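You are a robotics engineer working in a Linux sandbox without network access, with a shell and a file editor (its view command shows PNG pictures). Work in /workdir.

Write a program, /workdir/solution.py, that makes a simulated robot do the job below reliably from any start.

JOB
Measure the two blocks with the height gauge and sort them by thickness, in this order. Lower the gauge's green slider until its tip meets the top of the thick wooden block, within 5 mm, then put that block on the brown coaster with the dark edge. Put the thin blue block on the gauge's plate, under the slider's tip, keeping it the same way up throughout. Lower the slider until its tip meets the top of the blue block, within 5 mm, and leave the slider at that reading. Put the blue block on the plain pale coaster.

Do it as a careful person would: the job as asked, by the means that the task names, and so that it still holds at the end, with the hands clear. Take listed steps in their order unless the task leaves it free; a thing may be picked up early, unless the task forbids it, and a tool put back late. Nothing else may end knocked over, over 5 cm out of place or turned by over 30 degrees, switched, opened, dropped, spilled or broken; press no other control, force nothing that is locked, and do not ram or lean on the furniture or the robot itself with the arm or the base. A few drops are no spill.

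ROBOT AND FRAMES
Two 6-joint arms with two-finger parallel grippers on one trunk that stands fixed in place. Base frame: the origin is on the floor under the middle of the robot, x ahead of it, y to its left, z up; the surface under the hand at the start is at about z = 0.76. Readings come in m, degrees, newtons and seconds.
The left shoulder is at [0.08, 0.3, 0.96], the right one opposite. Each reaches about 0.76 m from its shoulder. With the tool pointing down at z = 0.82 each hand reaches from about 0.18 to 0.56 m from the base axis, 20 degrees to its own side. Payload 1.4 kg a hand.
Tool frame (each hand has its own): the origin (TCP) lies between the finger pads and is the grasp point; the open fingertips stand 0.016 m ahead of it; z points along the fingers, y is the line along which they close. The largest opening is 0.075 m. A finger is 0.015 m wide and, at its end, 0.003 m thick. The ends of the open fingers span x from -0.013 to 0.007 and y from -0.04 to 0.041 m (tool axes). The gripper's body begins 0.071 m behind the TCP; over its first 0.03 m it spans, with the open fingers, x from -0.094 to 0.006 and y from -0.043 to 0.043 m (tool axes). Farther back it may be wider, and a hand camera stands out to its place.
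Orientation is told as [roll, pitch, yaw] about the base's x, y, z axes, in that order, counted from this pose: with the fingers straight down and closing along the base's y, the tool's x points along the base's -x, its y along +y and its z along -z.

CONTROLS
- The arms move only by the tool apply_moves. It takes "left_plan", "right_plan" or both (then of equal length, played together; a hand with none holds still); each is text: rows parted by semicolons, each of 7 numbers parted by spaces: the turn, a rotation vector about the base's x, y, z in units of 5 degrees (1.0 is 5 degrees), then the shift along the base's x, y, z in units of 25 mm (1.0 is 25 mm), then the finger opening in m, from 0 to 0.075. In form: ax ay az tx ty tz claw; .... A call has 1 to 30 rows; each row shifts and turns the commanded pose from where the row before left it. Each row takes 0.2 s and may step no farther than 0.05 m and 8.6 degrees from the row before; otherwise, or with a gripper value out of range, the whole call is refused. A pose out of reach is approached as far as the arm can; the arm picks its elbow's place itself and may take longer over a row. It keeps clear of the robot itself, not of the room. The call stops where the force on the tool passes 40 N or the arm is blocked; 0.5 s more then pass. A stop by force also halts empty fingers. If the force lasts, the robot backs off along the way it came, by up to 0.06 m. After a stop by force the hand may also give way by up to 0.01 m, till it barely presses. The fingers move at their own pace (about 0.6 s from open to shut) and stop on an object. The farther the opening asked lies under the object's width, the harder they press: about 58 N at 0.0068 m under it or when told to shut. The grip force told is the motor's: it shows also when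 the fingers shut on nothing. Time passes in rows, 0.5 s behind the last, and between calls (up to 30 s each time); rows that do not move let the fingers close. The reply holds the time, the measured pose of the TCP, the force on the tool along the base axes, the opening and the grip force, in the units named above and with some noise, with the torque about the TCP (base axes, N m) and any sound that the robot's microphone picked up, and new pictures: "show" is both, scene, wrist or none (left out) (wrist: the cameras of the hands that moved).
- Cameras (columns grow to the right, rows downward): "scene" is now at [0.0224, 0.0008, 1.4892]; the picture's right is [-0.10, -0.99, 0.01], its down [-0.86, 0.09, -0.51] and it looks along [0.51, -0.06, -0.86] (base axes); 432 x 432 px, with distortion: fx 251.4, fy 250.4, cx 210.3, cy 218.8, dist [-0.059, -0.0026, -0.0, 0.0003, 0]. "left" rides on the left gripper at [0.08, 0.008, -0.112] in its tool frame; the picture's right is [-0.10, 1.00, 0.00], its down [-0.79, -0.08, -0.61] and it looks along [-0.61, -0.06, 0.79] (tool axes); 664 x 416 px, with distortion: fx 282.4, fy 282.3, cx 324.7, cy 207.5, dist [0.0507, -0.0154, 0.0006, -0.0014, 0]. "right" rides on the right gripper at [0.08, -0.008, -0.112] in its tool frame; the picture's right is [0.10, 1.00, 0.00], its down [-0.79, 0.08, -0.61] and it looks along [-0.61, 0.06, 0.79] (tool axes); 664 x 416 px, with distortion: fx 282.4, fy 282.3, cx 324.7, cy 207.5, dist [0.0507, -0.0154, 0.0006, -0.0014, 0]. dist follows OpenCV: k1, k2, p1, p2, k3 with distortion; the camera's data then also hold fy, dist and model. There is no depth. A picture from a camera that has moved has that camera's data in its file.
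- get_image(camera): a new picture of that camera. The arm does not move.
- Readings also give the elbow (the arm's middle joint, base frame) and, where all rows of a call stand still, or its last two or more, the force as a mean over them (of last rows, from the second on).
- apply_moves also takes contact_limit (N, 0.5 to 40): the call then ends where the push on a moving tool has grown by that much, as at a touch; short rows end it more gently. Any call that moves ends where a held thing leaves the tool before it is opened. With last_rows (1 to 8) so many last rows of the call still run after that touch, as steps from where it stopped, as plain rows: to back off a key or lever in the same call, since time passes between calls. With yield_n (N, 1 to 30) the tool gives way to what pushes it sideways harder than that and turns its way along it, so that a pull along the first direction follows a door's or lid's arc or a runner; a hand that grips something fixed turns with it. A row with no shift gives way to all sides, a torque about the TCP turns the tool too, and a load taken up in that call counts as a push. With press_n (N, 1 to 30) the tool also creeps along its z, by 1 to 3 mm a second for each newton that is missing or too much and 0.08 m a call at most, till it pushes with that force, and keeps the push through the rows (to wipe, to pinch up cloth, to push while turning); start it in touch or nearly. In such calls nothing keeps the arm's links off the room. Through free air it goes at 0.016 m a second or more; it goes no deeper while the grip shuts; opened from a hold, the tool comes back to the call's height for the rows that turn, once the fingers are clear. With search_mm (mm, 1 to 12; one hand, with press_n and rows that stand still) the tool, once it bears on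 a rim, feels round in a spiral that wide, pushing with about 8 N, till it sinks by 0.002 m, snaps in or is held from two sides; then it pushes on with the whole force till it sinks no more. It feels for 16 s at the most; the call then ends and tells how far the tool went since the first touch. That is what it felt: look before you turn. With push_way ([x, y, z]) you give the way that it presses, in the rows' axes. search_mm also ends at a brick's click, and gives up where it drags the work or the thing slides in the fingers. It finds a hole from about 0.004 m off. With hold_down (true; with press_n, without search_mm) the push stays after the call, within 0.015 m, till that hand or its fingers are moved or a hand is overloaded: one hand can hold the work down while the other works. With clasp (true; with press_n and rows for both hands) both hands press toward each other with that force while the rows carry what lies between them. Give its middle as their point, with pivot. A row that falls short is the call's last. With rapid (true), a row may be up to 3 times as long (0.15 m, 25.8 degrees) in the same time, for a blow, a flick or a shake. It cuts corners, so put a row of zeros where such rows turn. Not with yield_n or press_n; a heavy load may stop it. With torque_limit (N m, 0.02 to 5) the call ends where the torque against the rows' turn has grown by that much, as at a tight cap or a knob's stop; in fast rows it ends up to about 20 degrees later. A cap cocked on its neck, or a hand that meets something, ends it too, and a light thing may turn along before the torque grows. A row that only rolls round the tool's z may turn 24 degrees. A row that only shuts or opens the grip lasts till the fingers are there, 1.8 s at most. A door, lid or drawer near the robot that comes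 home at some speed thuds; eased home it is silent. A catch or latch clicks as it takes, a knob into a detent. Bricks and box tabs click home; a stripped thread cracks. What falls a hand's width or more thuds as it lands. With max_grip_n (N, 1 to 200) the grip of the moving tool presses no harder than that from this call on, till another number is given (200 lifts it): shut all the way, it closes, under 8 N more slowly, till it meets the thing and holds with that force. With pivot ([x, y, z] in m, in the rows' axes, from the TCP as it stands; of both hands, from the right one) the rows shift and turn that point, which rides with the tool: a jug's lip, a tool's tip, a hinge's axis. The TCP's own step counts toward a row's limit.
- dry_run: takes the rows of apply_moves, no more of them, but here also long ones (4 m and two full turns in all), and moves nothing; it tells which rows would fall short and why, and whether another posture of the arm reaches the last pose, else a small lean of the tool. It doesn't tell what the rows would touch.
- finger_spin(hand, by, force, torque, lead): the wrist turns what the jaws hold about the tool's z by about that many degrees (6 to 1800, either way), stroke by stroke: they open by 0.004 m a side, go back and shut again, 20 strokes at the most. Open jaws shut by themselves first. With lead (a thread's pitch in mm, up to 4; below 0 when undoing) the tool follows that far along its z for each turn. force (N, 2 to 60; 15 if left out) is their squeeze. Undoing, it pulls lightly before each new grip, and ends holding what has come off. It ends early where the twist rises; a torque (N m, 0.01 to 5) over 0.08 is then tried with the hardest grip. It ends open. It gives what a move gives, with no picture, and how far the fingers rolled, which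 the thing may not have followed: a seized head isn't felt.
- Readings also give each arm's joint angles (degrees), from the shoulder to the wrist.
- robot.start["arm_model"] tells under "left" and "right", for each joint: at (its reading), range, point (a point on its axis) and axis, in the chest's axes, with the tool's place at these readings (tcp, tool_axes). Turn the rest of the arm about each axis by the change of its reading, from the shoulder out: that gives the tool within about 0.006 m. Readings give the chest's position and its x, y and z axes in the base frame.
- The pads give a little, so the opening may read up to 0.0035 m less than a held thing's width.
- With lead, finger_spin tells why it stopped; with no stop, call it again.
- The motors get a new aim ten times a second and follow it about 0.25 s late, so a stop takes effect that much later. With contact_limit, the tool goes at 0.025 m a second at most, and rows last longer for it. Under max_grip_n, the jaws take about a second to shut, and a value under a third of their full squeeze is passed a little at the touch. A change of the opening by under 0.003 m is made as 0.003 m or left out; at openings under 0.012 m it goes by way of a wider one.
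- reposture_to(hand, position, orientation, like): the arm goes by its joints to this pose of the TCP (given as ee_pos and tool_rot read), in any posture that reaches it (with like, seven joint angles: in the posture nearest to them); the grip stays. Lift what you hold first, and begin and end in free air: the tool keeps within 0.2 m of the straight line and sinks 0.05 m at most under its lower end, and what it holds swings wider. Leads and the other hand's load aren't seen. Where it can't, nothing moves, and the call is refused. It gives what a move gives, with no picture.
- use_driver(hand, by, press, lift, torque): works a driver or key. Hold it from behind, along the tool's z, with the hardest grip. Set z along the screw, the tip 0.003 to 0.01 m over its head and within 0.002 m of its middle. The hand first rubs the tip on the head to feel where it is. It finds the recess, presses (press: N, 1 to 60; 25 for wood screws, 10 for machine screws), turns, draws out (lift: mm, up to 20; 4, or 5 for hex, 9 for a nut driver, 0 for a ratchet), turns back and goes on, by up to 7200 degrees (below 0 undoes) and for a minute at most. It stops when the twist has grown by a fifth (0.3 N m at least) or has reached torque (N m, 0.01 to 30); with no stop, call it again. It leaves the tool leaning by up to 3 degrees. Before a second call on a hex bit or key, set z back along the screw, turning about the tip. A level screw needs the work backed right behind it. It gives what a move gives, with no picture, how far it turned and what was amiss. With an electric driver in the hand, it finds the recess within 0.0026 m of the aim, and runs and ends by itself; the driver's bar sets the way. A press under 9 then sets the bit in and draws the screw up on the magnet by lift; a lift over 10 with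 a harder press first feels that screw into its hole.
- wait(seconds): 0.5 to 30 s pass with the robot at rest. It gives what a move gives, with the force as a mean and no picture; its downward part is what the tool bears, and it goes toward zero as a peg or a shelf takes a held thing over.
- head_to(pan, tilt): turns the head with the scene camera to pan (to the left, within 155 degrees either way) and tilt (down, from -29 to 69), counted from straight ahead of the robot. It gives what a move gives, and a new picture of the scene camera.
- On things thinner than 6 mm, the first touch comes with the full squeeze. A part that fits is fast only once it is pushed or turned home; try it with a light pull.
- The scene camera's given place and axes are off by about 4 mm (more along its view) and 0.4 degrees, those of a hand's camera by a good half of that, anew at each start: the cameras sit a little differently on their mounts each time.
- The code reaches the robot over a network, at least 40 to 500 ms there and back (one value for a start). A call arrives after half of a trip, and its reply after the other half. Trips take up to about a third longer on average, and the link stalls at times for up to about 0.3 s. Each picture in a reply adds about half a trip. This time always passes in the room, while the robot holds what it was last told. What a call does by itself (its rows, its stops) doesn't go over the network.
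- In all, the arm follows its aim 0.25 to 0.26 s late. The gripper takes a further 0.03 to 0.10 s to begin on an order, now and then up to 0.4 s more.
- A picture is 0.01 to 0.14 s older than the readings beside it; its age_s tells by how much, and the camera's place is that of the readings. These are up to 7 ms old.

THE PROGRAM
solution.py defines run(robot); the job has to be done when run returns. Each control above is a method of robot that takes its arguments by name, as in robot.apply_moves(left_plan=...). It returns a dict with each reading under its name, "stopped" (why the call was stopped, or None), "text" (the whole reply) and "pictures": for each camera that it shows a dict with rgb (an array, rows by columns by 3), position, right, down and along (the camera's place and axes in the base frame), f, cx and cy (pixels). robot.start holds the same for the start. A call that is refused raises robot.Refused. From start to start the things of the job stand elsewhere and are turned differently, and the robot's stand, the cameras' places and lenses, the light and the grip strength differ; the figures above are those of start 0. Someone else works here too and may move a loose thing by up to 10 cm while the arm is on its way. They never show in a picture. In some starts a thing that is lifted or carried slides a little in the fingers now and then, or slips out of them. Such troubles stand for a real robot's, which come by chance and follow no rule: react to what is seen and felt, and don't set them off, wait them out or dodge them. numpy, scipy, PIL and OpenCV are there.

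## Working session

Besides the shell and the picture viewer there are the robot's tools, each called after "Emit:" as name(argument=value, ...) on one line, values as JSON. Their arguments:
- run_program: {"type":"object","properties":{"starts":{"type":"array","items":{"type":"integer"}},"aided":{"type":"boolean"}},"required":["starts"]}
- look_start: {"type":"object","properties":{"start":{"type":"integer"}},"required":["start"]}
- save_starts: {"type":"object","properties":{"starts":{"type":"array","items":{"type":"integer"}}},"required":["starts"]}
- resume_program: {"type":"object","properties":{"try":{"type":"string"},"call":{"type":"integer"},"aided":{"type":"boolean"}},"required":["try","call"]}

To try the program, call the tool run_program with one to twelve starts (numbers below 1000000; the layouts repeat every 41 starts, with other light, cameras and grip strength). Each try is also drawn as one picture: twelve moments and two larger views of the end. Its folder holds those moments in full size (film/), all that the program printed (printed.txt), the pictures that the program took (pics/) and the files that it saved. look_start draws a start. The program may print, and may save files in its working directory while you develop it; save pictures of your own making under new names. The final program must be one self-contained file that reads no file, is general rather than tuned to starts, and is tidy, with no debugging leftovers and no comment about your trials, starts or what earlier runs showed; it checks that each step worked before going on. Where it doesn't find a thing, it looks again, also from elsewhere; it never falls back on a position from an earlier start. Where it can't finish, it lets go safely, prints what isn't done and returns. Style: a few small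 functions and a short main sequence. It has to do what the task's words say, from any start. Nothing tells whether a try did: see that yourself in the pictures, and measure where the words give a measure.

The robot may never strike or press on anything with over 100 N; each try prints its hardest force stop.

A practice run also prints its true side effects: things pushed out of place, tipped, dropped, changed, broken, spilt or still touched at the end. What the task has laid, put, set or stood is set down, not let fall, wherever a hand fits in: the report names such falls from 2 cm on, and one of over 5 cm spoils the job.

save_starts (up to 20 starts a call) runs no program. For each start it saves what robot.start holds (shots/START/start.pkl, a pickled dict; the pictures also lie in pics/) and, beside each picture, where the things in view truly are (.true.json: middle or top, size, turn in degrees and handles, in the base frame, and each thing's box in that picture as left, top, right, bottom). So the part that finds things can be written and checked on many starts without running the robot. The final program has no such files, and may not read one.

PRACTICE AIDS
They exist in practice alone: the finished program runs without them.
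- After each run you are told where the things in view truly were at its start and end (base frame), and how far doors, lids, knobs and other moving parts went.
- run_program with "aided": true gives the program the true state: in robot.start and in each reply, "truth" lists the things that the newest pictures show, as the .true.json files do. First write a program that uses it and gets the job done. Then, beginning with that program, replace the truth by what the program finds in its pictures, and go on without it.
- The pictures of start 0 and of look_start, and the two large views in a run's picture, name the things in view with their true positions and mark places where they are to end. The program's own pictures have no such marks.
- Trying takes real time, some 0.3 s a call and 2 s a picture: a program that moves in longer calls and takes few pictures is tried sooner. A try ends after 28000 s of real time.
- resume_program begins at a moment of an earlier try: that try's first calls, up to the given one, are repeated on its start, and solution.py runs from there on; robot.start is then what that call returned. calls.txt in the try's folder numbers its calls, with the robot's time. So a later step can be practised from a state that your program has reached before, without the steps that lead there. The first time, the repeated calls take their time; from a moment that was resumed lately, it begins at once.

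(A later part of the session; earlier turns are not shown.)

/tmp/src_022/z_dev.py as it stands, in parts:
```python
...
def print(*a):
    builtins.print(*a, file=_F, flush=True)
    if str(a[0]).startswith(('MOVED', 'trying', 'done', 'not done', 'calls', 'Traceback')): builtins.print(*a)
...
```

View /tmp/c218483.png

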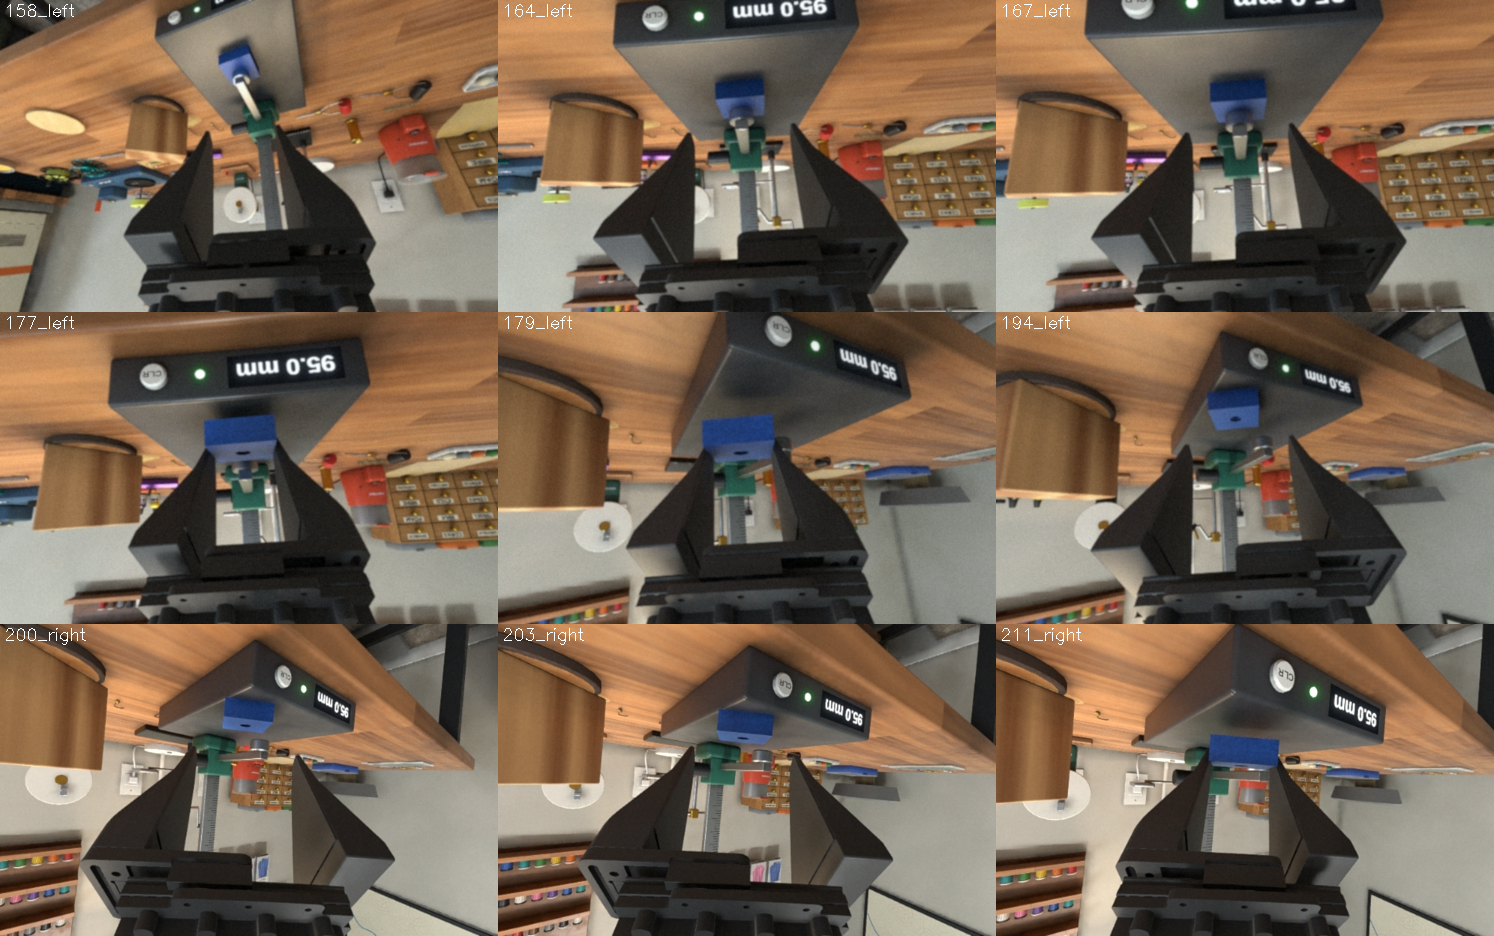

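```bash
cd /workdir && md5sum solution.py runs/025_start218483/solution.py runs/024_start125995/solution.py && grep -nE "open\(|truth|pickle|imwrite|np\.save|np\.load" solution.py; python -c "import ast;ast.parse(open('solution.py').read());print('parses')"; cat runs/02[345]_*/printed.txt | sort | uniq -c
```

```text
1286cdafd5d7e9814b5f1b9fca2a2607  solution.py
1286cdafd5d7e9814b5f1b9fca2a2607  runs/025_start218483/solution.py
1286cdafd5d7e9814b5f1b9fca2a2607  runs/024_start125995/solution.py
parses
     36 done
      6 trying again: blue is no longer where it was
      1 trying again: no free route found
      1 trying again: the left hand cannot reach there
```

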